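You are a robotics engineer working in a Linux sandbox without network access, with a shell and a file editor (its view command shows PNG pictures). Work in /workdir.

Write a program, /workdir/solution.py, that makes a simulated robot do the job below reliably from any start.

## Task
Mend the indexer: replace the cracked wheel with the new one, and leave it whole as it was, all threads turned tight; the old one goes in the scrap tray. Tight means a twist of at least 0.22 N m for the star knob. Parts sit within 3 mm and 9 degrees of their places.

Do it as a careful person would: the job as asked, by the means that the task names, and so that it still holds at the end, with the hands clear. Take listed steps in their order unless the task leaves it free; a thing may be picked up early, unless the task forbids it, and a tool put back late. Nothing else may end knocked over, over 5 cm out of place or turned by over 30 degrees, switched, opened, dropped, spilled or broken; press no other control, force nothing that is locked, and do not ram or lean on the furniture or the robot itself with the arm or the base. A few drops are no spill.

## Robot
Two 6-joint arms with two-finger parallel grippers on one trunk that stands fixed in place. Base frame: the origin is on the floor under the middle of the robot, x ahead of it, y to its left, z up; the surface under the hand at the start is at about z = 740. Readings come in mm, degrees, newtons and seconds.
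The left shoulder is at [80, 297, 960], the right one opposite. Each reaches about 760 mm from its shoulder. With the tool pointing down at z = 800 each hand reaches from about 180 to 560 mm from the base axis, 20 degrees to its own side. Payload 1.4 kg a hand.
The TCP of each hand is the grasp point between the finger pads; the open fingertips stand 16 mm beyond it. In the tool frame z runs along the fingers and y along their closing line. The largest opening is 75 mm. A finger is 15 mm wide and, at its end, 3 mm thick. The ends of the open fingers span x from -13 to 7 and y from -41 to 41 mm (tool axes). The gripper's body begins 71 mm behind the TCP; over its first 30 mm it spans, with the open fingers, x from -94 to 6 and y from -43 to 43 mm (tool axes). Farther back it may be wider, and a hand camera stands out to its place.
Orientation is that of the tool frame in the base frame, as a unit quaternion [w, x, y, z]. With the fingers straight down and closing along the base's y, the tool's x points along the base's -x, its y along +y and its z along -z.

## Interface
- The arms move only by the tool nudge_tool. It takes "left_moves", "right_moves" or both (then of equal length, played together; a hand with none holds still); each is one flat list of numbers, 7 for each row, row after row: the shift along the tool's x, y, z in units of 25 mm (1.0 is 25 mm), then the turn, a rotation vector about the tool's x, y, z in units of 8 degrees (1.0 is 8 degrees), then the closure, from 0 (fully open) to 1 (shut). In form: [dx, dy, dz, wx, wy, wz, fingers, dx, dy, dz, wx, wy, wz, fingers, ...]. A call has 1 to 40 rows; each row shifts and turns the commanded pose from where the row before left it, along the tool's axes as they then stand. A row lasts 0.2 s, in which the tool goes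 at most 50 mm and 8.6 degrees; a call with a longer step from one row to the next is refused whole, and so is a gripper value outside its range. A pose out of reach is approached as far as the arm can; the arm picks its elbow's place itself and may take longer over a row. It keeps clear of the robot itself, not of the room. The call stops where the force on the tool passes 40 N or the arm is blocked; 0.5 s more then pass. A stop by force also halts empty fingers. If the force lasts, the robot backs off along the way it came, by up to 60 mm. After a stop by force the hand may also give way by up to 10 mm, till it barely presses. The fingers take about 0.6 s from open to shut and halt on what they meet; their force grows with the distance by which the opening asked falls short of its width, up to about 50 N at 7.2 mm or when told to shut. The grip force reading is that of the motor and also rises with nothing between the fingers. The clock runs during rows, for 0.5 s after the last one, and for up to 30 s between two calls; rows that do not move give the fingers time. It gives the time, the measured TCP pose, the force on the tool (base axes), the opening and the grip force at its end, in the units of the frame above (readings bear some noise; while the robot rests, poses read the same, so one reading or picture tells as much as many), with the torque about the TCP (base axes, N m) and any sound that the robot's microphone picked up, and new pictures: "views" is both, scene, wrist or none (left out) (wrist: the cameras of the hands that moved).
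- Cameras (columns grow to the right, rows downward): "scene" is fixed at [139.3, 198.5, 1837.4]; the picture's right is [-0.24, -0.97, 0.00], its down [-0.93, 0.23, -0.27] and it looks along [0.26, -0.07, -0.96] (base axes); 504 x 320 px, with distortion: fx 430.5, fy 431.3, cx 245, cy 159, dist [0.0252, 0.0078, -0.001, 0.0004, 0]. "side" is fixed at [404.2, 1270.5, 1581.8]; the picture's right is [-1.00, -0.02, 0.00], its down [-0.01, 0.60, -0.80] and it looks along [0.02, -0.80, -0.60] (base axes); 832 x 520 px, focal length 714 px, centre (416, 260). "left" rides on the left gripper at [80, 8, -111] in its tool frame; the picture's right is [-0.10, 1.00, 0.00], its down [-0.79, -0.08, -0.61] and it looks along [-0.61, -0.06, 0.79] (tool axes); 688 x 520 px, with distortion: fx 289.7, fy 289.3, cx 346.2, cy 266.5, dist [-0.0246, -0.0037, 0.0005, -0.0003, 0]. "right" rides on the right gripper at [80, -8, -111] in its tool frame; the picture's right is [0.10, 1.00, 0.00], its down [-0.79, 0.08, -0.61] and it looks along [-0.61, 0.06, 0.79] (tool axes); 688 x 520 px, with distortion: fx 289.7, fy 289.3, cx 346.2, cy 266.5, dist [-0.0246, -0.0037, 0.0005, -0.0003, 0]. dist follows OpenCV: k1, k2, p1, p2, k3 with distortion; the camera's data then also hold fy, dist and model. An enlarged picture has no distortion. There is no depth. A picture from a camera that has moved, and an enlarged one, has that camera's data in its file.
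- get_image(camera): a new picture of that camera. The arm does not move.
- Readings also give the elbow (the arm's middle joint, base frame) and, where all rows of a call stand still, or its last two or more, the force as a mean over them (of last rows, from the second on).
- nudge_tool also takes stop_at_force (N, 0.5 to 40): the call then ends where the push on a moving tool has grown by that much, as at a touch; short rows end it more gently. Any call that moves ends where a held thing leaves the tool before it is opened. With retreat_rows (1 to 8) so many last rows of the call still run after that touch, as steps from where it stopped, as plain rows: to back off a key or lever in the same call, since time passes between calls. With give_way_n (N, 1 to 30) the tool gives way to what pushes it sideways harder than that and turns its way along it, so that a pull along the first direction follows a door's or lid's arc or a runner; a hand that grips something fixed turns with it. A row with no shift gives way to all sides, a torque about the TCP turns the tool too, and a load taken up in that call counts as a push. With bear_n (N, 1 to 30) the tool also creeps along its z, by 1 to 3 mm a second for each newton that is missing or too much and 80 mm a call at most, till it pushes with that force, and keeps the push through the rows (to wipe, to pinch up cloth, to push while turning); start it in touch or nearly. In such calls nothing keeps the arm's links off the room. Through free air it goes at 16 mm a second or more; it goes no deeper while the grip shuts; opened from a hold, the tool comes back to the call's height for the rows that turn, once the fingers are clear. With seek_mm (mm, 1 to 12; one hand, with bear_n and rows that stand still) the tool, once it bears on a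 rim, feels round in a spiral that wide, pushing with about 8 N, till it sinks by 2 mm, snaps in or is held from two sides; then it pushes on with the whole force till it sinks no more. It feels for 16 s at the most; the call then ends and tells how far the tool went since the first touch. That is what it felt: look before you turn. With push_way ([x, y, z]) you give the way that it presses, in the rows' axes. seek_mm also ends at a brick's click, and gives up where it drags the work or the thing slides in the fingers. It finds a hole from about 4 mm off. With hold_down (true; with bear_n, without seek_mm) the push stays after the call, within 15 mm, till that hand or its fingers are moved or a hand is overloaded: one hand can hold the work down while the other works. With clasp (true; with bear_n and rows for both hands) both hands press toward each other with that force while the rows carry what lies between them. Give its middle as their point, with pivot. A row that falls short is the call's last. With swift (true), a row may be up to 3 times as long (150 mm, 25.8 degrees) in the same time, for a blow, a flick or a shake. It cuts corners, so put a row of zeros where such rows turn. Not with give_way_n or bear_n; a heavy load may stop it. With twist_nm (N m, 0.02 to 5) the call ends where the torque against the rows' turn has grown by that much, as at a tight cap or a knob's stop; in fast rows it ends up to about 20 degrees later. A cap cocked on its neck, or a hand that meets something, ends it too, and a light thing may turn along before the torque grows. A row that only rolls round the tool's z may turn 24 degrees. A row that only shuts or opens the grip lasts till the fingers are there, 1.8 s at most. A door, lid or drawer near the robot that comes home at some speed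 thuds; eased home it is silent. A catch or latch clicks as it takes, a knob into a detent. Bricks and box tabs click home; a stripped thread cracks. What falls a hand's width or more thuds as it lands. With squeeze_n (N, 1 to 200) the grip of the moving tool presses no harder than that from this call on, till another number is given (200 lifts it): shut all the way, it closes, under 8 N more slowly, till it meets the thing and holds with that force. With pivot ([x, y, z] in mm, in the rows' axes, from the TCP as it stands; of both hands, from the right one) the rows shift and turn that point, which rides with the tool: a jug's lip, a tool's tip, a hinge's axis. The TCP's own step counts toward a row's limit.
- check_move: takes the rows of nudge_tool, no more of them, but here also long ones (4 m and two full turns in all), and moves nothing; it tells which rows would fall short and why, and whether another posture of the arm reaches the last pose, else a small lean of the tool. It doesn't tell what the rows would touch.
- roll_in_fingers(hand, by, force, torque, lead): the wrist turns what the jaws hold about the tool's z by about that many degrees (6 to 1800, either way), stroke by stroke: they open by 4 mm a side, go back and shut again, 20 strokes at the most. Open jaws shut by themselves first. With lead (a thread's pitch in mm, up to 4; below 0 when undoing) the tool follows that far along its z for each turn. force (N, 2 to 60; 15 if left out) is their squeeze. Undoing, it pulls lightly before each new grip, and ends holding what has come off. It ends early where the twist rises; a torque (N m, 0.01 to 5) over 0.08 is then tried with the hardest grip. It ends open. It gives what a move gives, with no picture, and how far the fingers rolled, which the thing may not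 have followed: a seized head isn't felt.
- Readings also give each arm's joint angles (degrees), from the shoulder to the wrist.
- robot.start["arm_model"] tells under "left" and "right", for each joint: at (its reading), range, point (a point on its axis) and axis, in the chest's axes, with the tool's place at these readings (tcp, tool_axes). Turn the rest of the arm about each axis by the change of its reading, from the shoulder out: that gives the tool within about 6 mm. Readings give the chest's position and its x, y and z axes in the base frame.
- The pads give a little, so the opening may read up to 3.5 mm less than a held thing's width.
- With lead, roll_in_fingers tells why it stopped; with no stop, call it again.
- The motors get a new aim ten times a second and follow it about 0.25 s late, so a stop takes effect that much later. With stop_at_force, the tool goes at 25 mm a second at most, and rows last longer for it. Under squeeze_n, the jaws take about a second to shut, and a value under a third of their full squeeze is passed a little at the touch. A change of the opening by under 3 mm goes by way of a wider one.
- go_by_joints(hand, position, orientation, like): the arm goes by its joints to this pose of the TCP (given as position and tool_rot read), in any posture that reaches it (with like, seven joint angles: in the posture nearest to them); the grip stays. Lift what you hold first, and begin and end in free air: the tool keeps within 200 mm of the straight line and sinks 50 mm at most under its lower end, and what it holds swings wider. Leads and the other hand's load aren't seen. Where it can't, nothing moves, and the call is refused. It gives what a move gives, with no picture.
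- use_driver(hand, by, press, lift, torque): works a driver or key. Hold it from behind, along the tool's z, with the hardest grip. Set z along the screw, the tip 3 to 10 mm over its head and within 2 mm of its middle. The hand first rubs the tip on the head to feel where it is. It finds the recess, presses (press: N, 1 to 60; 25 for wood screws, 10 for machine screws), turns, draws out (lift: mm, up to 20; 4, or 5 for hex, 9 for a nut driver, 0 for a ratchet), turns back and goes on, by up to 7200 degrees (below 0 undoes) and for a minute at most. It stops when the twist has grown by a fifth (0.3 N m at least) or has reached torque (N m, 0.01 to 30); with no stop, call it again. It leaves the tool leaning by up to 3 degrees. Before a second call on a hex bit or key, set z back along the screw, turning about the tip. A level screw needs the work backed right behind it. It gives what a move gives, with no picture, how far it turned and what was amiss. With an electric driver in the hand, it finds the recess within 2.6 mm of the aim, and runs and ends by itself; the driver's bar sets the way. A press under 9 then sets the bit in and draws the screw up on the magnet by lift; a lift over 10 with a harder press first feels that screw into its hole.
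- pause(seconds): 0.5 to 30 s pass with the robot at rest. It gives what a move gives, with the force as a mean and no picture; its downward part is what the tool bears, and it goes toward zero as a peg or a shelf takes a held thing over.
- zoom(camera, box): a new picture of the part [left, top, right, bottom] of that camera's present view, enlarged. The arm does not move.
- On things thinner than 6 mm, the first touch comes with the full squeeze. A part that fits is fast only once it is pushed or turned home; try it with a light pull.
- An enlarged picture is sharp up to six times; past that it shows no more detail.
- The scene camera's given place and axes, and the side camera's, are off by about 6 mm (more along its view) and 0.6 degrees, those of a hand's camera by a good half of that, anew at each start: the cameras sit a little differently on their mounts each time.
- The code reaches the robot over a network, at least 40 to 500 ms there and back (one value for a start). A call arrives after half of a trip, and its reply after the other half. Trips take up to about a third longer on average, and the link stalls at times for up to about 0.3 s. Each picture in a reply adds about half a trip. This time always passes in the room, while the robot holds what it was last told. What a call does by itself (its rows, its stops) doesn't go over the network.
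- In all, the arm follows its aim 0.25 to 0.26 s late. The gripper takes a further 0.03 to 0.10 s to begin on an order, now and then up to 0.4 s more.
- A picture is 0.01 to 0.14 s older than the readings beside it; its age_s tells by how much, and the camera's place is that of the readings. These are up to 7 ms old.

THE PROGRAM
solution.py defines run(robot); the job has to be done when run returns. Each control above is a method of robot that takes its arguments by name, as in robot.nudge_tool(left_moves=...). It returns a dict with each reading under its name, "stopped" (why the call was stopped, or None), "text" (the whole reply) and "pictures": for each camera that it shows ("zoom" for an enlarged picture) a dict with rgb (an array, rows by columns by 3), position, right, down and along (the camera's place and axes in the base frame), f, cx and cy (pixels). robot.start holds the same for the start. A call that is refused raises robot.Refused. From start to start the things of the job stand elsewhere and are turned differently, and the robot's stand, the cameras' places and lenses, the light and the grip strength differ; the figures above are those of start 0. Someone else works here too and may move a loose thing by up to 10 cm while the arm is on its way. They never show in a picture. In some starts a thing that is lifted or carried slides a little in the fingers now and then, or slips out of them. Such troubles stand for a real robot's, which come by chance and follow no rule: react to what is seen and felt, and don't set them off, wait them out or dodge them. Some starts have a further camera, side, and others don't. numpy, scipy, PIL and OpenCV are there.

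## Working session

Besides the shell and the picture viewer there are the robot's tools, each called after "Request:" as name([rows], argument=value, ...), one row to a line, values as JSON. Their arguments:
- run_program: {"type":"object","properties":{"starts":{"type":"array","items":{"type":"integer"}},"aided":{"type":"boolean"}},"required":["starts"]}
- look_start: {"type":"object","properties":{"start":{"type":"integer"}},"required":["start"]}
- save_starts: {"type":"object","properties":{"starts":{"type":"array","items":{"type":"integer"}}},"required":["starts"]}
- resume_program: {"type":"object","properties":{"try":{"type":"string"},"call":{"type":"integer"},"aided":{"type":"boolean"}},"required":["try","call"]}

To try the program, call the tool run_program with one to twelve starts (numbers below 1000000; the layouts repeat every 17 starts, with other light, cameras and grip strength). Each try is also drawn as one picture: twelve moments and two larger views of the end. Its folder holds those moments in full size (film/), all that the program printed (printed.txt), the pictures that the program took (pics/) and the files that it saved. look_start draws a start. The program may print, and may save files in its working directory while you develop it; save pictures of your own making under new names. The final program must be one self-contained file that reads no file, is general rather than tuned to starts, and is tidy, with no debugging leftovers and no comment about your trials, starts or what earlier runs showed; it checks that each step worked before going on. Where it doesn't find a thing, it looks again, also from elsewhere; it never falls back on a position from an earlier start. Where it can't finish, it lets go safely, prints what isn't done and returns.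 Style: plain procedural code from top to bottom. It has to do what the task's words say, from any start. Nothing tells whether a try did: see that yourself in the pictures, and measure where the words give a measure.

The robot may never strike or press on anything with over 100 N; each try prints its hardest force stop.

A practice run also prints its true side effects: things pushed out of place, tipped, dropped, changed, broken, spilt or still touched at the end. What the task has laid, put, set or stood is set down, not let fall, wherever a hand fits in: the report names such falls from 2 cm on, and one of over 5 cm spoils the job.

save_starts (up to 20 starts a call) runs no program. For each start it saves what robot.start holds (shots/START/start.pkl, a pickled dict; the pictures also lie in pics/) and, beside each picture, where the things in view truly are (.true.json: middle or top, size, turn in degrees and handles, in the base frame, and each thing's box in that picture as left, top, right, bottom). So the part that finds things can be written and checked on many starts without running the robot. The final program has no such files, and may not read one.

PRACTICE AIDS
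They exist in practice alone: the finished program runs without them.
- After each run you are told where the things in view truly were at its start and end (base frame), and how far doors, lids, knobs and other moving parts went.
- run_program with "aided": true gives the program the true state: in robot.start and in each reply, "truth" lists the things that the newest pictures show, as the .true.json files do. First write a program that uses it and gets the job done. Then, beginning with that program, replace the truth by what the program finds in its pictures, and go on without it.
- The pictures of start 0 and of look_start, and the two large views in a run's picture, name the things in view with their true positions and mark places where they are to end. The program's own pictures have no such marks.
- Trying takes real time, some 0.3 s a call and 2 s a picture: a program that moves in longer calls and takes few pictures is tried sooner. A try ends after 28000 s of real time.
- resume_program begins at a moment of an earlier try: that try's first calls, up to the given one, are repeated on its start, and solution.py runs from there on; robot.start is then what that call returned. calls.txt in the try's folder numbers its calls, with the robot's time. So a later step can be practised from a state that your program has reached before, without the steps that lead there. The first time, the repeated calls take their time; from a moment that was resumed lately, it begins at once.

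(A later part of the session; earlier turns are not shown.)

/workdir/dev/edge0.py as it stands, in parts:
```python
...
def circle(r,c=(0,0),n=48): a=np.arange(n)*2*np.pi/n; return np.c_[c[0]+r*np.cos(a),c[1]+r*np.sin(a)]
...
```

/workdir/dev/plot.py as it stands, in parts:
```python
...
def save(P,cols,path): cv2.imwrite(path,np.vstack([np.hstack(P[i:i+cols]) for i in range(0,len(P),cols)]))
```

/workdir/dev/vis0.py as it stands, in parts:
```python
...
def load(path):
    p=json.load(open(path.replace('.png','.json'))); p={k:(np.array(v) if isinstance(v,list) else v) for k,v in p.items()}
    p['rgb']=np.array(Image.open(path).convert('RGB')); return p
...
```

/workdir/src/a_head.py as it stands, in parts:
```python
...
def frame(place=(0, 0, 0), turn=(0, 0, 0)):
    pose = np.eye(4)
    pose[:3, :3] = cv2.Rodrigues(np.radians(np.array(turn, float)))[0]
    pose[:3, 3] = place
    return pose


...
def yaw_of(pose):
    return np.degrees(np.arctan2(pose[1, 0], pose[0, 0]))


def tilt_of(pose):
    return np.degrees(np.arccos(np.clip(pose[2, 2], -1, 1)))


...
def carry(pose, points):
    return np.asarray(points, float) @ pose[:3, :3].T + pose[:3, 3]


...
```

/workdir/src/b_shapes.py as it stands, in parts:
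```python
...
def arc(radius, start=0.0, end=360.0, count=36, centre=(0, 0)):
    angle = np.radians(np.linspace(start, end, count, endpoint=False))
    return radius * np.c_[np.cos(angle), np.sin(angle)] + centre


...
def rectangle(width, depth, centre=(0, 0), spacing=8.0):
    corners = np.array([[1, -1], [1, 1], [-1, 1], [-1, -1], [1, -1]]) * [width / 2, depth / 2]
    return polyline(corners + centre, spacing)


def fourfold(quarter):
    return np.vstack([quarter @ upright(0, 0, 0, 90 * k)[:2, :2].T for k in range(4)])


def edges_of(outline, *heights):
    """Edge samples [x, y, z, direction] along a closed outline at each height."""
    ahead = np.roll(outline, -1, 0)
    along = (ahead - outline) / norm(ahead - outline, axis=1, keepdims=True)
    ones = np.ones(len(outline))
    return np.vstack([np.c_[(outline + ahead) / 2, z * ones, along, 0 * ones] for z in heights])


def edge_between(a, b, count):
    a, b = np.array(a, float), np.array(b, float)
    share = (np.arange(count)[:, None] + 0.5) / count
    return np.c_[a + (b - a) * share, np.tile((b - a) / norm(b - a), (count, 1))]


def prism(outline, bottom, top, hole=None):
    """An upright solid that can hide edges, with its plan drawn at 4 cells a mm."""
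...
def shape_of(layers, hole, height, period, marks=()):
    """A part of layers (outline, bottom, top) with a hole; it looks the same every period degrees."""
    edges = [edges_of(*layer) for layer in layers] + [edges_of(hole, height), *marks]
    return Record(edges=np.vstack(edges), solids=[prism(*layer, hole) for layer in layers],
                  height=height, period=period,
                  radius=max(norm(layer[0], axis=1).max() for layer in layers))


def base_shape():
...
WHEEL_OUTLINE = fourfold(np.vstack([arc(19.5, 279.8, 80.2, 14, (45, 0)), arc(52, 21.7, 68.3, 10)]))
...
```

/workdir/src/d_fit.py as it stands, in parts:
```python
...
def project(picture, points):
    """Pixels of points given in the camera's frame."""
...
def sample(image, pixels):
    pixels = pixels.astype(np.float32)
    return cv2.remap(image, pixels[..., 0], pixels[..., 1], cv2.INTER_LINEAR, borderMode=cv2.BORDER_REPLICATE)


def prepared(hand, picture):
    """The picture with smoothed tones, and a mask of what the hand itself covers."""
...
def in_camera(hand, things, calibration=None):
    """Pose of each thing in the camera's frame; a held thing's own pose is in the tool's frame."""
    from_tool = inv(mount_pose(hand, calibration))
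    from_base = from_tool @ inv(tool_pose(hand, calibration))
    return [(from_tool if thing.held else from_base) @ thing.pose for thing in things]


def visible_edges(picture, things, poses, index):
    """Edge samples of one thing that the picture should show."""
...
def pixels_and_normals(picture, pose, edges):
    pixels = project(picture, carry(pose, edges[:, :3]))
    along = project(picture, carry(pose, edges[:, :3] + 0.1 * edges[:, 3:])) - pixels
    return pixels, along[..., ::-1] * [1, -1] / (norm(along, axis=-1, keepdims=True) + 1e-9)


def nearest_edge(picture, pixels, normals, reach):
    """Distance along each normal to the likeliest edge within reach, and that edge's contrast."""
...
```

```bash
cd /workdir; ls runs/010_start0 | tr '\n' ' '; cat runs/010_start0/printed.txt | tail -90; cat dev/mont.py
```

```text
calls.txt film film.png fit001.jpg fit001.pkl fit002.jpg fit002.pkl fit003.jpg fit003.pkl fit004.jpg fit004.pkl fit005.jpg fit005.pkl fit006.jpg fit006.pkl fit007.jpg fit007.pkl fit008.jpg fit008.pkl fit009.jpg fit009.pkl fit010.jpg fit010.pkl fit011.jpg fit011.pkl fit012.jpg fit012.pkl fit013.jpg fit013.pkl fit014.jpg fit014.pkl fit015.jpg fit015.pkl fit016.jpg fit016.pkl fit017.jpg fit017.pkl fit018.jpg fit018.pkl fit019.jpg fit019.pkl fit020.jpg fit020.pkl fit021.jpg fit021.pkl fit022.jpg fit022.pkl fit023.jpg fit023.pkl fit024.jpg fit024.pkl fit025.jpg fit025.pkl fit026.jpg fit026.pkl fit027.jpg fit027.pkl fit028.jpg fit028.pkl fit029.jpg fit029.pkl fit030.jpg fit030.pkl fit031.jpg fit031.pkl fit032.jpg fit032.pkl fit033.jpg fit033.pkl fit034.jpg fit034.pkl pics printed.txt solution.py state_bare.pkl state_off.pkl turned 134.6 [425.72 165.97 883.93] [ 1.72  3.97 -0.13  0.71 -0.2  -1.67] F [4.8, 0.3, 0.6] [-0.05, -0.01, -0.05] gap 38.9 27.3 
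up 5.3745400587565655
STATE off call 62
lifted 137.3 [425.94 166.91 907.04] [-0.03  0.22 -0.96  0.13 -0.17 -0.51] F [-0.4, 0.6, -2.2] [-0.02, -0.02, 0.06] gap 38.9 27.1 
fit4 t=137.3 left dT [ 0.01 -0.54 -1.45  0.28  0.7   0.15] base:0.53/90 crack:0.33/33 pocke:0.31/56 timin:0.60/55 clamp:0.39/43 star :0.52/106
held [ 425.76  166.03  888.25 -105.28    1.97] in tool [ 0.69 -0.17 17.32]
fit5 t=145.2 left dT [ 0.01 -0.02  0.03 -0.   -0.    0.01] star :0.56/114
held [299.   332.7  751.78 138.75   1.3 ] in tool [ 0.86 -0.27 17.05]
set 148.3 [302.25 330.62 755.45] [ 2.25  0.62 -1.88  0.62 -0.09  0.05] F [-0.8, 0.9, 6.9] [-0.06, 0.13, -0.07] gap 38.9 27.3 
bottom 738.402157973145
fit6 t=151.8 left dT [-0.95 -0.3  -0.6   0.04  0.13 -0.03] base:0.54/13 star :0.68/179
parked [302.73 331.11 740.   148.96   0.  ]
fit7 t=160.7 left dT [-0.47 -0.42  1.99 -0.28 -0.22 -0.01] base:0.86/165 crack:0.85/138 pocke:0.84/238 timin:0.91/113 clamp:0.89/119
True
clamp washer 168.4 [423.83 161.27 865.61] [-0.17 -0.73  0.61 -0.19 -0.   -0.2 ] F [1.7, -0.7, 1.3] [0.0, 0.02, -0.02] gap 49.8 0.0 
shut 170.1 [423.54 161.36 865.41] [-0.46 -0.64  0.41 -0.19 -0.   -0.2 ] F [1.5, -0.5, 1.2] [-0.03, 0.0, -0.04] gap 30.2 28.8 
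lifted 172.3 [422.21 162.66 899.99] [-1.33  1.3  -5.48  0.39  0.9   0.07] F [-0.3, -0.3, -3.5] [0.05, -0.08, 0.01] gap 30.2 29.1 
fit8 t=172.3 left dT [-0.03 -0.48 -0.76  0.03  0.05 -0.05] base:0.88/127 crack:0.75/80 pocke:0.77/147 timin:0.78/100 clamp:0.76/83
held [ 421.88  162.74  882.94 -104.02    2.27] in tool [ 0.49 -0.02 16.3 ]
fit9 t=177.2 left dT [ 0.04 -0.29  0.1  -0.01 -0.01 -0.  ] clamp:0.76/83 star :0.27/34
held [364.5  329.64 750.15 -59.36   2.79] in tool [ 0.4  -0.15 16.47]
set 180.3 [366.24 328.71 753.03] [-3.76 -1.29 -3.27  0.02  0.81  0.1 ] F [-4.0, -1.3, 4.8] [0.07, 0.03, 0.03] gap 30.2 29.0 
bottom 736.5663279324768
fit10 t=183.9 left dT [ 0.28 -0.57 -0.15  0.   -0.01 -0.14] base:0.60/15 clamp:0.72/104 star :0.74/99
parked [366.98 329.14 740.   -59.47   0.  ]
fit11 t=192.3 left dT [ 0.34  1.31 -0.36 -0.    0.02  0.08] base:0.79/114 crack:0.89/152 pocke:0.86/250 timin:0.80/140 star :0.14/4
True
timing cam 197.9 [424.41 162.57 854.84] [ 0.41  0.57  0.84 -0.02 -0.02 -0.1 ] F [-5.2, 4.5, 0.1] [-0.02, 0.01, -0.02] gap 66.1 0.1 
shut 199.4 [424.61 162.37 854.83] [ 0.61  0.37  0.83 -0.01 -0.02 -0.1 ] F [-2.8, 1.8, -0.1] [0.0, 0.03, 0.03] gap 47.7 26.7 
lifted 201.9 [425.22 163.69 903.58] [ 0.61  1.32 -1.22  0.2   0.31  0.08] F [-0.4, 0.1, -3.0] [-0.02, -0.04, 0.04] gap 47.7 26.1 
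fit12 t=201.9 left dT [-0.68 -0.48 -0.11  0.    0.07 -0.09] base:0.89/131 crack:0.79/83 pocke:0.69/184 timin:0.71/108 star :0.33/13
held [ 424.18  162.62  888.13 -103.98    0.73] in tool [-0.69 -0.1  15.34]
fit13 t=207.8 left dT [ 0.26 -0.52  0.14 -0.01 -0.   -0.  ] base:0.05/3 crack:0.37/18 pocke:0.06/3 timin:0.72/112 clamp:0.17/12 star :0.26/14
held [453.47 344.18 751.59 -43.25   0.93] in tool [-0.86 -0.11 15.69]
set 211.3 [451.9  345.17 752.27] [ 1.9   0.17 -3.07  0.2   0.18 -0.01] F [2.6, 0.5, 5.3] [0.02, 0.0, 0.03] gap 47.7 26.3 
bottom 736.5787395632823
fit14 t=214.8 left dT [ 0.08 -0.12  0.21 -0.   -0.03 -0.01] base:0.04/3 crack:0.27/13 pocke:0.08/4 timin:0.78/138 clamp:0.22/16 star :0.14/14
parked [453.87 344.87 740.   -43.5    0.  ]
fit15 t=223.7 left dT [-0.54 -0.78  0.82 -0.03 -0.05 -0.1 ] base:0.85/146 crack:0.85/127 pocke:0.74/265
True
pocket wheel 227.9 [424.27 162.11 843.54] [ 0.27  0.11  0.04  0.09  0.05 -0.19] F [-6.5, 2.8, -0.6] [-0.01, 0.01, 0.0] gap 50.6 0.1 
shut 229.5 [423.97 162.21 843.76] [-0.03  0.21  0.26  0.17  0.13 -0.27] F [-5.5, 2.4, -0.9] [0.03, 0.04, 0.02] gap 32.7 26.2 
lifted 232.5 [422.01 163.2  907.47] [-1.96  0.99 -4.98  0.24  0.57 -0.01] F [-0.6, 0.6, -3.2] [-0.02, -0.02, 0.0] gap 32.7 26.0 
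fit16 t=232.5 left dT [ 0.14  0.61 -0.48  0.05 -0.01  0.11] base:0.85/147 crack:0.68/152 wheel:0.81/71 pocke:0.80/264
held [ 421.82  163.44  884.32 -104.29    0.89] in tool [-0.54 -0.06 22.67]
fit17 t=238.6 left dT [ 0.   -0.1   0.24 -0.08 -0.03  0.04] base:0.47/15 crack:0.36/8 pocke:0.81/267 star :0.22/47
held [267.25 448.62 749.47 -29.29   0.79] in tool [-0.49 -0.09 22.58]
set 241.7 [268.75 450.49 762.98] [-1.25  0.49  0.3   0.19  0.36  0.13] F [0.4, -1.4, 8.5] [0.24, 0.08, 0.04] gap 32.7 26.3 
bottom 740.3877672044033
fit18 t=245.2 left dT [-0.17 -0.53 -1.16 -0.13  0.09  0.02] base:0.15/5 crack:0.36/10 pocke:0.73/291 star :0.17/30
parked [271.02 449.72 740.   -29.85   0.  ]
fit19 t=255.0 left dT [ 1.18  1.13  2.27 -0.03 -0.24  0.12] base:0.88/156 crack:0.81/254 wheel:0.81/78
True
wheel spacer 258.1 [424.58 161.81 824.68] [ 0.58 -0.19 -0.32  0.05  0.15 -0.06] F [1.0, -0.2, 2.9] [-0.03, 0.06, 0.02] gap 46.6 0.1 
shut 259.9 [424.48 162.5  823.66] [ 0.48  0.5  -1.34  0.05 -0.01 -0.06] F [-1.1, 0.7, 2.2] [-0.03, 0.04, 0.0] gap 27.0 29.5 
lifted 263.3 [424.17 161.68 902.4 ] [-0.31 -0.82 -2.31  0.16  0.32 -0.09] F [-0.5, -0.2, -2.4] [0.01, -0.05, -0.05] gap 27.0 29.0 
fit20 t=263.3 left dT [ 0.67 -0.62 -0.39 -0.05 -0.1  -0.04] base:0.87/132 crack:0.60/139 wheel:0.84/97
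held [ 424.64  161.59  886.29 -104.14    1.37] in tool [ 0.49 -0.13 15.73]
fit21 t=268.5 left dT [ 0.2  -0.65  0.97 -0.06 -0.04 -0.06] base:0.51/19 crack:0.28/29 wheel:0.91/106 timin:0.66/61 clamp:0.29/6
held [527.6  331.85 750.92 -61.13   1.77] in tool [ 0.5  -0.13 15.82]
set 271.7 [529.69 328.56 753.66] [-0.31 -1.44 -2.06  0.05  0.15 -0.08] F [-9.5, 0.3, 3.6] [0.03, -0.03, 0.02] gap 27.0 28.8 
bottom 737.845498613954
fit22 t=275.5 left dT [ 0.48  0.09  0.67 -0.05 -0.11 -0.02] base:0.10/7 crack:0.25/36 wheel:0.26/41 timin:0.71/64 clamp:0.16/5
parked [528.75 325.92 740.   -61.65   0.  ]
fit23 t=284.9 left dT [-0.72 -0.73 -0.83  0.07  0.07 -0.16] base:0.92/150 crack:0.77/252
True
cracked wheel 290.1 [425.06 162.06 813.17] [ 1.06  0.06  0.67 -0.08 -0.13 -0.  ] F [2.5, -2.4, 2.5] [-0.02, 0.04, -0.01] gap 50.2 0.1 
shut 291.7 [425.45 162.15 813.13] [ 1.45  0.15  0.63 -0.16 -0.37 -0.  ] F [1.5, -1.4, 3.3] [-0.01, 0.08, -0.03] gap 32.6 29.7 
lifted 295.7 [425.48 161.99 909.27] [ 0.02 -0.16 -3.5  -0.    0.16 -0.  ] F [-0.2, -0.9, -2.8] [-0.05, -0.04, -0.02] gap 32.6 29.0 
fit24 t=295.7 left dT [-0.64  0.28 -0.81  0.08  0.13 -0.06] base:0.83/139 crack:0.83/272
held [ 424.63  162.64  886.07 -104.45    0.14] in tool [ 0.41 -0.23 22.38]
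fit25 t=300.8 left dT [ 0.02  0.15 -0.02  0.01  0.01  0.01] base:0.11/2 crack:0.81/269
held [ 263.66   22.6   750.69 -119.01    0.51] in tool [ 0.31 -0.18 22.45]
set 303.9 [265.08  20.43 762.41] [ 0.08  0.43  0.03  0.43 -0.02 -0.31] F [-2.7, 4.9, 7.1] [-0.2, -0.01, -0.06] gap 32.6 29.2 
bottom 739.9671807577984
fit26 t=307.4 left dT [-0.46  0.31 -1.65  0.2   0.09 -0.04] base:0.11/2 crack:0.79/313
parked [ 266.03   20.92  740.   -119.04    0.  ]
STATE bare call 184
fit27 t=313.6 left dT [ 1.1  -0.01  2.   -0.14 -0.33  0.03] base:0.90/156 crack:0.29/13 star :0.54/15
fit28 t=318.1 left dT [-0.29 -0.11  1.02 -0.06 -0.06 -0.01] base:0.53/85 crack:0.13/29 wheel:0.38/30 timin:0.38/30
fit29 t=323.1 left dT [-0.76 -0.51 -0.93 -0.07  0.13  0.15] base:0.53/89 pocke:0.21/22 timin:0.45/46 clamp:0.85/63 star :0.64/86
fit30 t=326.9 left dT [ 0.55 -0.52  0.04  0.05  0.02  0.12] base:0.57/104 wheel:0.36/20 pocke:0.34/57 timin:0.44/40 clamp:0.91/30 star :0.54/73
fit31 t=332.8 left dT [-0.58  1.45 -1.64  0.12  0.26  0.11] base:0.84/135 crack:0.05/1 wheel:0.67/53 timin:0.17/10
fit32 t=338.7 left dT [-0.48 -0.61 -0.13 -0.03  0.03  0.01] base:0.35/19 pocke:0.50/15 clamp:0.26/10 star :0.19/25
touch 343.3 [330.64 269.72 751.51]  F [-1.1, -0.3, 9.7] [0.15, 0.14, 0.01] gap 39.7 0.0 
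fit33 t=343.3 left dT [-0.24  0.02 -0.04 -0.    0.02  0.02] base:0.22/11 pocke:0.47/9 clamp:0.33/13 star :0.22/29
touch 343.3 [330.39 269.74 751.47]  F [-1.1, -0.3, 9.7] [0.15, 0.14, 0.01] gap 39.7 0.0 
touch 349.8 [326.32 270.34 751.08]  F [-2.6, 0.0, 9.8] [0.03, 0.02, 0.01] gap 0.0 38.8 
fit34 t=349.8 left dT [-0.23  0.22  0.07  0.01  0.02  0.03] base:0.21/8 pocke:0.05/1 clamp:0.15/11 star :0.21/27
touch 349.8 [326.09 270.56 751.15]  F [-2.6, 0.0, 9.8] [0.03, 0.02, 0.01] gap 0.0 38.8 
import sys
from PIL import Image
out=sys.argv[1]; cols=int(sys.argv[2]); sc=float(sys.argv[3]); ims=[Image.open(f).convert('RGB') for f in sys.argv[4:]]
w=int(max(i.width for i in ims)*sc); h=int(max(i.height for i in ims)*sc)
W=Image.new('RGB',(w*cols,h*((len(ims)+cols-1)//cols)))
for i,im in enumerate(ims): W.paste(im.resize((int(im.width*sc),int(im.height*sc)),Image.LANCZOS),((i%cols)*w,(i//cols)*h))
W.save(out)
```

View /workdir/runs/010_start0/fit031.jpg

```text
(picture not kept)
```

View /workdir/runs/010_start0/fit027.jpg

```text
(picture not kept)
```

View /workdir/runs/010_start0/fit016.jpg

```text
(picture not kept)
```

```bash
cd /workdir/runs/010_start0; python3 - <<'E'
from PIL import Image
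ims=[Image.open(f'fit{n:03d}.jpg').crop((0,0,688,520)) for n in (4,6,8,10,12,20)]
W=Image.new('RGB',(688*3,1040))
for i,im in enumerate(ims): W.paste(im,((i%3)*688,(i//3)*520))
W.save('/tmp/m.jpg',quality=90)
E
```

```text
(no output)
```

View /tmp/m.jpg

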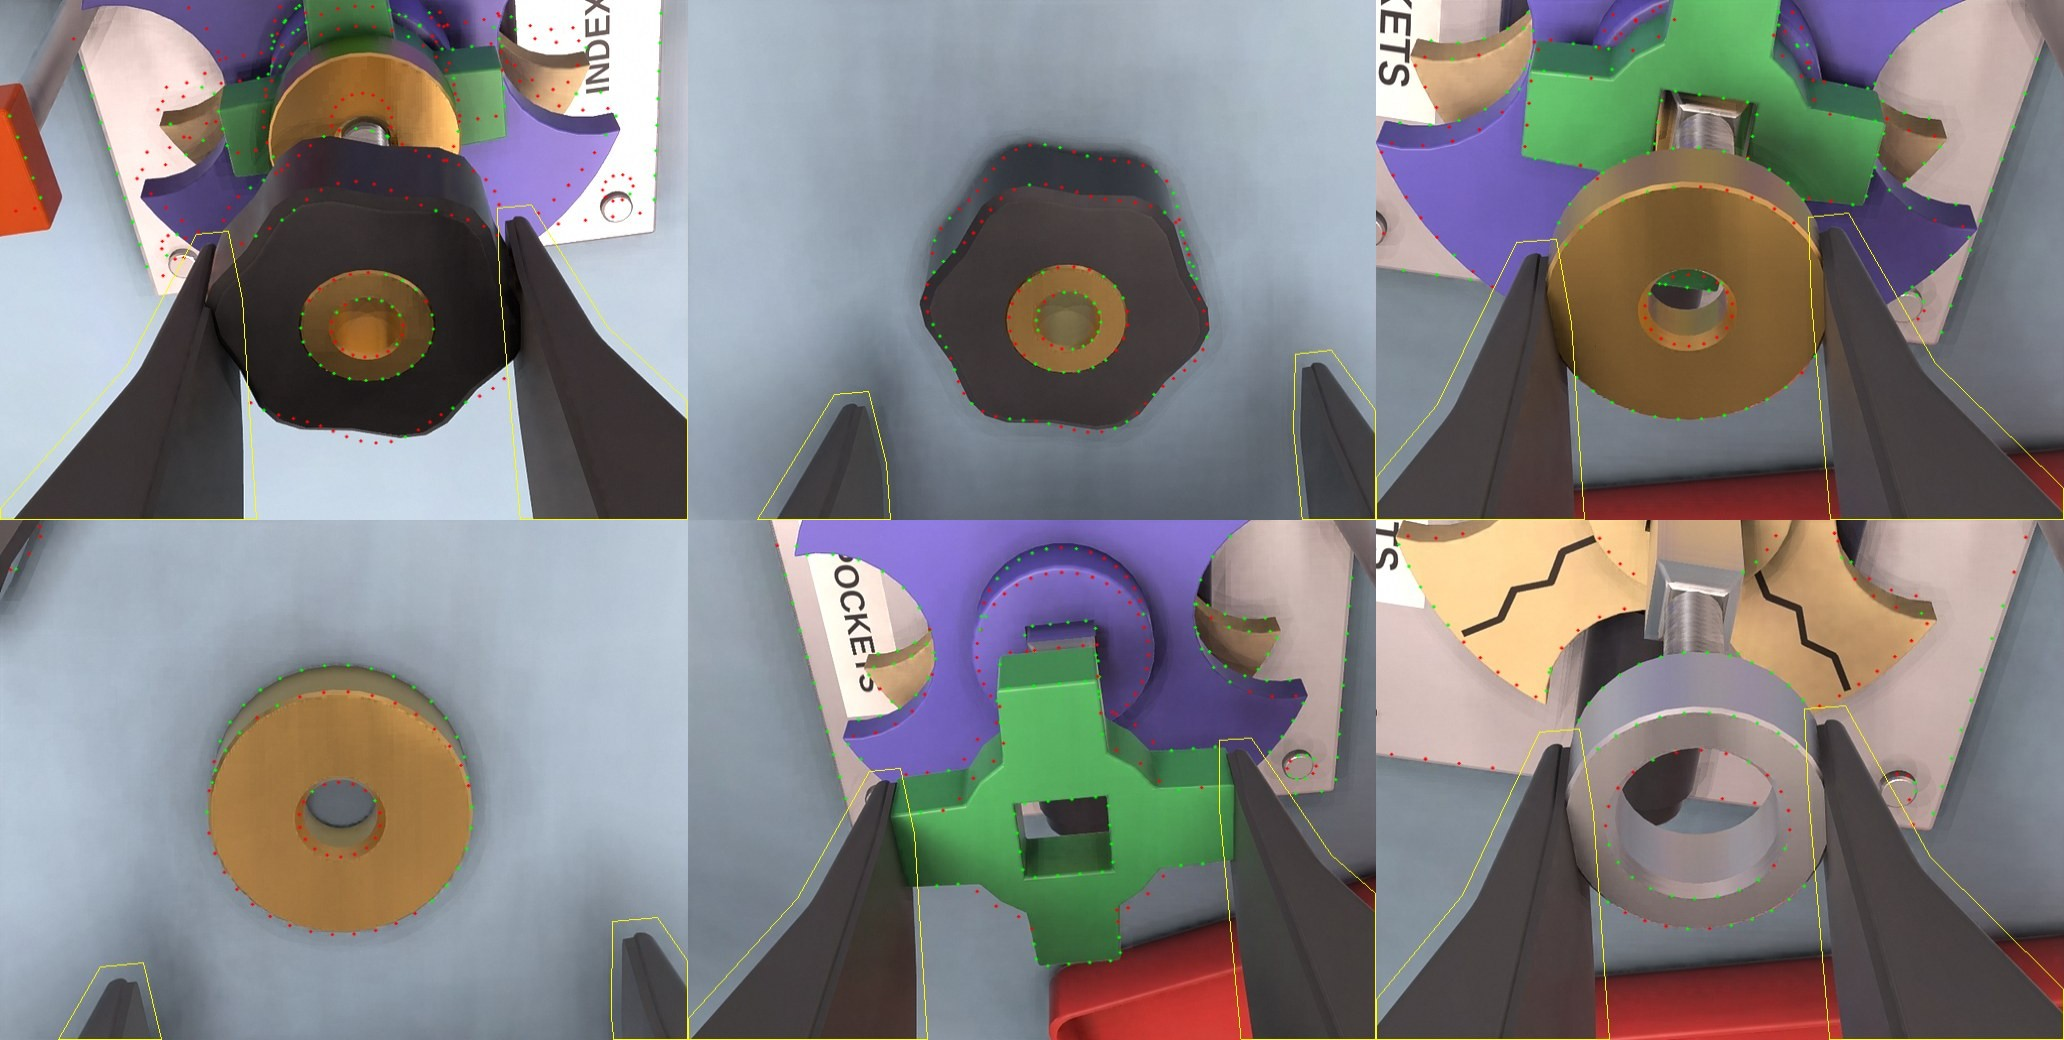

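```bash
cd /workdir; python3 - <<'E'
import json
for t in json.load(open('shots/0/pics/000_scene.true.json')): print(t)
E
ls dev; cat dev/plot.py | head -30
```

```text
time_s
things
ba1.py
ba2.py
common.py
e1.py
e2.py
e3.py
e4.py
e5.py
e6.py
e7.py
edge0.py
fing1.py
hooks.py
lib0.py
mk.sh
mont.py
plot.py
vis0.py
import numpy as np, cv2
def panel(series,w=460,h=200,title=''):
    im=np.full((h,w,3),255,np.uint8); xs=np.concatenate([s[0] for s in series]); ys=np.concatenate([s[1] for s in series])
    x0,x1,y0,y1=xs.min(),xs.max(),ys.min(),ys.max(); f=lambda x,y:np.c_[5+(x-x0)/(x1-x0+1e-9)*(w-10),h-5-(y-y0)/(y1-y0+1e-9)*(h-10)].astype(np.int32)
    if y0<0<y1: cv2.polylines(im,[f(np.array([x0,x1]),np.zeros(2))],0,(200,200,200))
    for s,c in zip(series,[(0,0,220),(220,0,0),(0,150,0),(0,0,0),(200,0,200),(0,160,160)]*3):
        P=f(np.array(s[0]),np.array(s[1])); cv2.polylines(im,[P],0,c,1,cv2.LINE_AA)
        for q in P: cv2.circle(im,tuple(int(t) for t in q),1,c,-1)
    cv2.putText(im,f'{title} [{y0:.2f},{y1:.2f}]',(5,12),0,.42,(0,0,0)); cv2.rectangle(im,(0,0),(w-1,h-1),(0,0,0)); return im
def save(P,cols,path): cv2.imwrite(path,np.vstack([np.hstack(P[i:i+cols]) for i in range(0,len(P),cols)]))
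```

```bash
cd /workdir; python3 - <<'E'
import json
for t in json.load(open('shots/0/pics/000_scene.true.json'))['things']: print({k:v for k,v in t.items() if k!='box'})
E
cat > dev/off.py <<'E'
# offline helpers
import sys,glob,pickle,io
exec(''.join(open(f).read() for f in sorted(glob.glob('/workdir/src/[a-d]_*.py'))))
np.set_printoptions(precision=2,suppress=True,linewidth=220)
from PIL import Image
def load_fit(path,before=False):
    d=pickle.load(open(path,'rb')); hand=Record(**d['hand']); hand.reply=d['reading']
    if before: hand.calibration=d['cal0']; hand.doubt=d['doubt0']
    pics=[prepared(hand,{**p,'rgb':cv2.imdecode(p['png'],1)}) for p in d['pictures']]
    return hand,pics,d['things']
def overlay(hand,picture,things,scale=1):
    im=cv2.resize(picture['rgb'],None,fx=scale,fy=scale,interpolation=cv2.INTER_CUBIC); poses=in_camera(hand,things)
    for k in range(len(things)):
        e=visible_edges(picture,things,poses,k)
        if len(e)<4: continue
        uv,n=pixels_and_normals(picture,poses[k],e); d,g=nearest_edge(picture,uv,n,3)
        for q,a,b in zip(uv,d,g): cv2.circle(im,tuple(int(t) for t in np.round(((q+.5)*scale-.5)*8)),8,(0,255,0) if abs(a)<1.2 and b>2.5 else (255,0,0),-1,cv2.LINE_AA,3)
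    return im
def mont(ims,cols,path='/tmp/m.jpg'):
    h=max(i.shape[0] for i in ims); w=max(i.shape[1] for i in ims); W=np.zeros((h*((len(ims)+cols-1)//cols),w*cols,3),np.uint8)
    for i,im in enumerate(ims): W[(i//cols)*h:][:im.shape[0],(i%cols)*w:][:,:im.shape[1]]=im
    Image.fromarray(W).save(path,quality=90)
def p6(T): return np.r_[T[:3,3],yaw_of(T),tilt_of(T)]
E
python3 - <<'E'
exec(open('/workdir/dev/off.py').read())
# rectified top view of the knob top (parked), at the fitted pose
ims=[]
for n,name,z in [(6,'star knob',18),(4,'star knob',18),(12,'timing cam',10),(16,'pocket wheel',19)]:
    hand,pics,th=load_fit(f'/workdir/runs/010_start0/fit{n:03d}.pkl')
    t=[Record(**t) for t in th if t['name']==name]; P=in_camera(hand,t)[0]
    g=np.arange(-30,30,.1); X,Y=np.meshgrid(g,-g); pts=np.dstack([X,Y,0*X+z])
    im=sample(pics[0]['rgb'],project(pics[0],carry(P,pts)))
    if 'knob' in name: im=(255*(im/255.)**.5).astype(np.uint8)
    for r in (5,10,15,20,25): 
        for q in arc(r,count=36): cv2.circle(im,(int(300+q[0]*10),int(300-q[1]*10)),1,(255,255,0),-1)
    ims.append(im)
mont(ims,2)
E
```

```text
{'name': 'indexer base', 'centre': [424.0, 162.0, 806.0], 'size': [190.0, 150.0, 133.0], 'yaw': -104.0, 'tilt': 0, 'foot_top_z': [740.0, 873.0]}
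{'name': 'new wheel', 'centre': [401.0, 530.0, 753.0], 'size': [97.0, 97.0, 19.0], 'yaw': -135.0, 'tilt': 0, 'foot_top_z': [744.0, 763.0]}
{'name': 'pocket wheel', 'centre': [424.0, 162.0, 830.0], 'size': [97.0, 97.0, 19.0], 'yaw': -104.0, 'tilt': 0, 'foot_top_z': [821.0, 840.0]}
{'name': 'timing cam', 'centre': [424.0, 162.0, 845.0], 'size': [48.0, 48.0, 10.0], 'yaw': -104.0, 'tilt': 0, 'foot_top_z': [840.0, 850.0]}
{'name': 'clamp washer', 'centre': [424.0, 162.0, 854.0], 'size': [32.0, 32.0, 8.0], 'yaw': -104.0, 'tilt': 0, 'foot_top_z': [850.0, 858.0]}
{'name': 'star knob', 'centre': [424.0, 162.0, 867.0], 'size': [41.0, 41.0, 19.0], 'yaw': -104.0, 'tilt': 0, 'foot_top_z': [858.0, 877.0]}
{'name': 'cracked wheel', 'centre': [424.0, 162.0, 799.0], 'size': [97.0, 97.0, 19.0], 'yaw': -104.0, 'tilt': 0, 'foot_top_z': [790.0, 809.0]}
{'name': 'scrap tray', 'top': [449.0, -80.0, 744.0], 'size': [160.0, 160.0], 'yaw': -88.0}
{'name': 'scrap tray', 'centre': [449.0, -80.0, 754.0], 'size': [170.0, 170.0, 28.0], 'yaw': -88.0, 'tilt': 0, 'foot_top_z': [740.0, 768.0]}
{'name': 'spares tray', 'centre': [426.0, 502.0, 745.0], 'size': [160.0, 170.0, 10.0], 'yaw': -100.0, 'tilt': 0, 'foot_top_z': [740.0, 750.0]}
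```

View /tmp/m.jpg

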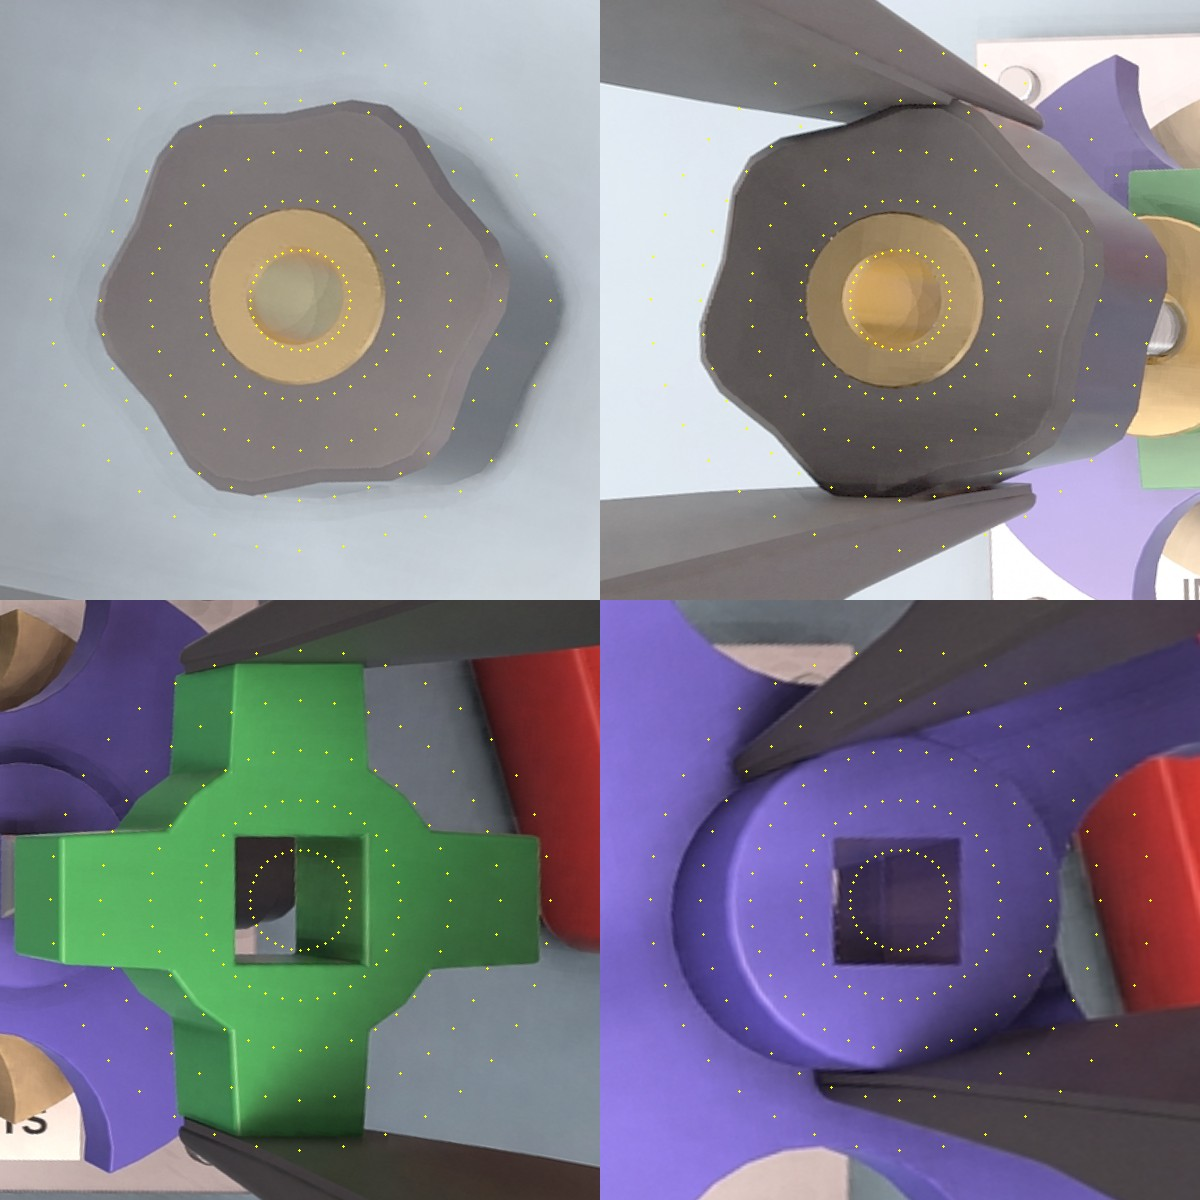

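```bash
cd /workdir; cat > dev/dims.py <<'E'
exec(open('/workdir/dev/off.py').read())
def fit_dims(make,dims,views,sig=None,iters=(2,1.5,1,.7,.5,.5),pose_sig=(2,2,2,3,3,5),others=lambda v:[]):
    """views: list of (hand,pics,thing pose,held). make(dims)->shape."""
    names=list(dims); x=np.array([dims[n] for n in names],float); x0=x.copy(); sig=np.array([ (sig or {}).get(n,2) for n in names])
    D=np.zeros((len(views),6))
    for reach in iters:
        sh=make(dict(zip(names,x))); shd=[make(dict(zip(names,x+.02*u))).edges for u in np.eye(len(x))]
        A=[];B=[];S=[]
        for vi,(hand,pics,pose,held) in enumerate(views):
            cam=lambda d:in_camera(hand,[Record(pose=pose@frame(d[:3],d[3:]),held=held)])[0]
            P=cam(D[vi]); t=Record(shape=sh,pose=pose,held=held)
            for pic in pics:
                E=visible_edges(pic,[t],[P],0)
                if len(E)<8: continue
                idx=[np.argmin(abs(sh.edges-e).sum(1)) for e in E]
                uv,n=pixels_and_normals(pic,P,E); pm=pic['f']/P[2,3]; m,c=nearest_edge(pic,uv,n,max(2.5,reach*pm)); ok=c>2.5
                J=np.zeros((len(E),len(x)+6*len(views)))
                for k,e in enumerate(shd): J[:,k]=((project(pic,carry(P,e[idx,:3]))-uv)*n).sum(1)/.02
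                for k in range(6): J[:,len(x)+6*vi+k]=((project(pic,carry(cam(D[vi]+.01*np.eye(6)[k]),E[:,:3]))-uv)*n).sum(1)/.01
                A.append(J[ok]);B.append(m[ok]);S.append(np.full(ok.sum(),.35+.2*reach*pm))
        A,B,S=map(np.concatenate,(A,B,S)); pr=np.r_[1/sig**2,np.tile(1/np.array(pose_sig,float)**2,len(views))]; cur=np.r_[x-x0,D.ravel()]; st=0*cur
        for w in (3,2,1.4,1,1):
            W=1/(1+((B-A@st)/(w*S))**2)**2/S**2; H=A.T@(W[:,None]*A)+np.diag(pr); st=np.linalg.solve(H,A.T@(W*B)-pr*cur)
        x+=st[:len(x)]; D+=st[len(x):].reshape(-1,6)
    sd=np.sqrt(np.diag(inv(H)))
    print({n:f'{v:.2f}±{s:.2f}' for n,v,s in zip(names,x,sd)},'inl',np.mean(abs(B-A@st)<1.5*S)); print(D)
    sh=make(dict(zip(names,x)))
    return [overlay(h,p[0],[Record(shape=sh,pose=pose@frame(d[:3],d[3:]),held=held)]) for (h,p,pose,held),d in zip(views,D)]
def views(name,ns,run='010_start0',only=None):
    out=[]
    for n in ns:
        hand,pics,th=load_fit(f'/workdir/runs/{run}/fit{n:03d}.pkl'); t=[t for t in th if t['name']==name][0]
        out.append((hand,pics[:only],t['pose'],t['held']))
    return out
E
cat > /tmp/d1.py <<'E'
exec(open('/workdir/dev/dims.py').read())
ims=[]
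def knob(d):
    ang=np.arange(48)*7.5; r=d['r']+d['a']*np.cos(np.radians(6*ang))+d['b']*np.cos(np.radians(12*ang)); O=arc(1,count=48)
    return shape_of([(O*r[:,None],d['z0'],d['z1'])],arc(d['h'],count=18),19,60,[edges_of(arc(d['i'],count=24),19)])
ims+=fit_dims(knob,dict(r=19.6,a=1.15,b=0,z0=4,z1=17.5,h=4.7,i=8.6),views('star knob',[4,5,6]),pose_sig=(2,2,.5,1.5,1.5,8))
def cam(d):
    q=np.vstack([np.linspace((np.sqrt(d['c']**2-d['w0']**2),-d['w0']),(24,-d['w1']),3,endpoint=False),np.linspace((24,-d['w1']),(24,d['w1']),4,endpoint=False),np.linspace((24,d['w1']),(np.sqrt(d['c']**2-d['w0']**2),d['w0']),3,endpoint=False),arc(d['c'],np.degrees(np.arcsin(d['w0']/d['c'])),90-np.degrees(np.arcsin(d['w0']/d['c'])),3)])
    return shape_of([(fourfold(q),0,10)],rectangle(13,13,spacing=3)*d['s']/13,10,90)
ims+=fit_dims(cam,dict(c=15,w0=7,w1=6.3,s=13),views('timing cam',[12,13,14]))
def wheel(d):
    return shape_of([(WHEEL_OUTLINE,0,d['t']),(arc(d['hub']),d['t'],d['top'])],rectangle(13,13,spacing=3)*d['s']/13,19,90)
ims+=fit_dims(wheel,dict(t=7,hub=17,top=19,s=12.8),views('pocket wheel',[16,17,18])+views('cracked wheel',[24,25,26]))[::2]
mont(ims,3)
E
python3 /tmp/d1.py
```

```text
{'r': '19.83±0.05', 'a': '1.19±0.02', 'b': '-0.03±0.02', 'z0': '4.68±0.12', 'z1': '17.56±0.05', 'h': '4.95±0.03', 'i': '8.60±0.03'} inl 0.8445945945945946
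[[ 0.02 -0.09  0.1  -0.3  -0.25 16.58]
 [-0.08 -0.24 -0.27 -0.96 -0.58 14.68]
 [ 0.2   0.11  0.13 -0.64 -0.45  6.29]]
{'c': '14.90±0.03', 'w0': '6.98±0.04', 'w1': '6.41±0.04', 's': '13.01±0.05'} inl 0.9631147540983607
[[ 1.38 -0.06 -1.76  0.16 -1.01  0.27]
 [ 1.09 -0.03 -1.32  0.1  -0.93  0.21]
 [ 0.81 -0.04 -1.59  0.38 -0.17  0.21]]
{'t': '7.49±0.05', 'hub': '16.92±0.01', 'top': '18.28±0.05', 's': '12.67±0.04'} inl 0.9201154956689124
[[ 0.02  0.02 -0.34  0.04  0.22  0.05]
 [ 0.06  0.03 -0.39  0.05  0.22  0.03]
 [-0.45  0.03  0.69  0.43  0.55  0.18]
 [ 0.05  0.05 -0.48  0.09 -0.09  0.09]
 [ 0.02  0.01 -0.41  0.01  0.07  0.08]
 [ 0.06 -0.   -0.45 -0.07 -0.43 -0.03]]
```

```bash
cd /workdir; cat > /tmp/d2.py <<'E'
exec(open('/workdir/dev/dims.py').read())
def base(d):
    b=base_shape(); s=d['s']/2
    E=[edges_of(rectangle(190,150),12),edges_of(rectangle(24,14,(0,66),4),110),*[edges_of(arc(4.5,count=10,centre=(x,y)),14.5) for x in(-84,84) for y in(-64,64)]]
    E+=[edge_between((x*s,y*s,52),(x*s,y*s,d['z1']),12) for x in(-1,1) for y in(-1,1)]
    E+=[edges_of(rectangle(12,12,spacing=3)*s/6,50,d['z1']),edges_of(arc(d['tip'],count=12),133),edges_of(arc(d['col'],count=30),50),edges_of(rectangle(66,66)*[d['gx']/66,d['gy']/66],d['gz'])]
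    sol=[prism(rectangle(190,150),0,12),prism(rectangle(d['gx'],d['gy']),12,d['gz']),prism(rectangle(66,30,(58,0)),14,44),prism(rectangle(24,14,(0,66)),98,110),prism(arc(4,centre=(0,66)),12,98),prism(rectangle(d['s'],d['s']),46,d['z1']),prism(arc(4),d['z1'],132)]
    return Record(edges=np.vstack(E),solids=sol)
ims=fit_dims(base,dict(s=12,z1=105,tip=3,col=16,gx=66,gy=58,gz=44),views('base',[27,28,29,30,31]),sig=dict(gx=6,gy=6,gz=6,z1=4),iters=(5,4,3,2,1.5,1,.7,.5,.5))
mont(ims,3)
E
python3 /tmp/d2.py
```

```text
{'s': '12.11±0.02', 'z1': '105.82±0.07', 'tip': '3.04±0.02', 'col': '15.88±0.02', 'gx': '65.75±0.10', 'gy': '66.22±0.07', 'gz': '42.61±0.10'} inl 0.8336643495531281
[[-0.02  0.07 -0.23  0.01 -0.01 -0.08]
 [-2.66  0.24 -0.22  0.23  0.15 -0.25]
 [-3.55  0.02 -0.2   0.43  0.33 -0.14]
 [-3.36 -0.17 -0.06  0.22  0.45 -0.07]
 [ 0.18 -0.93  0.64  0.1   0.1   0.28]]
```

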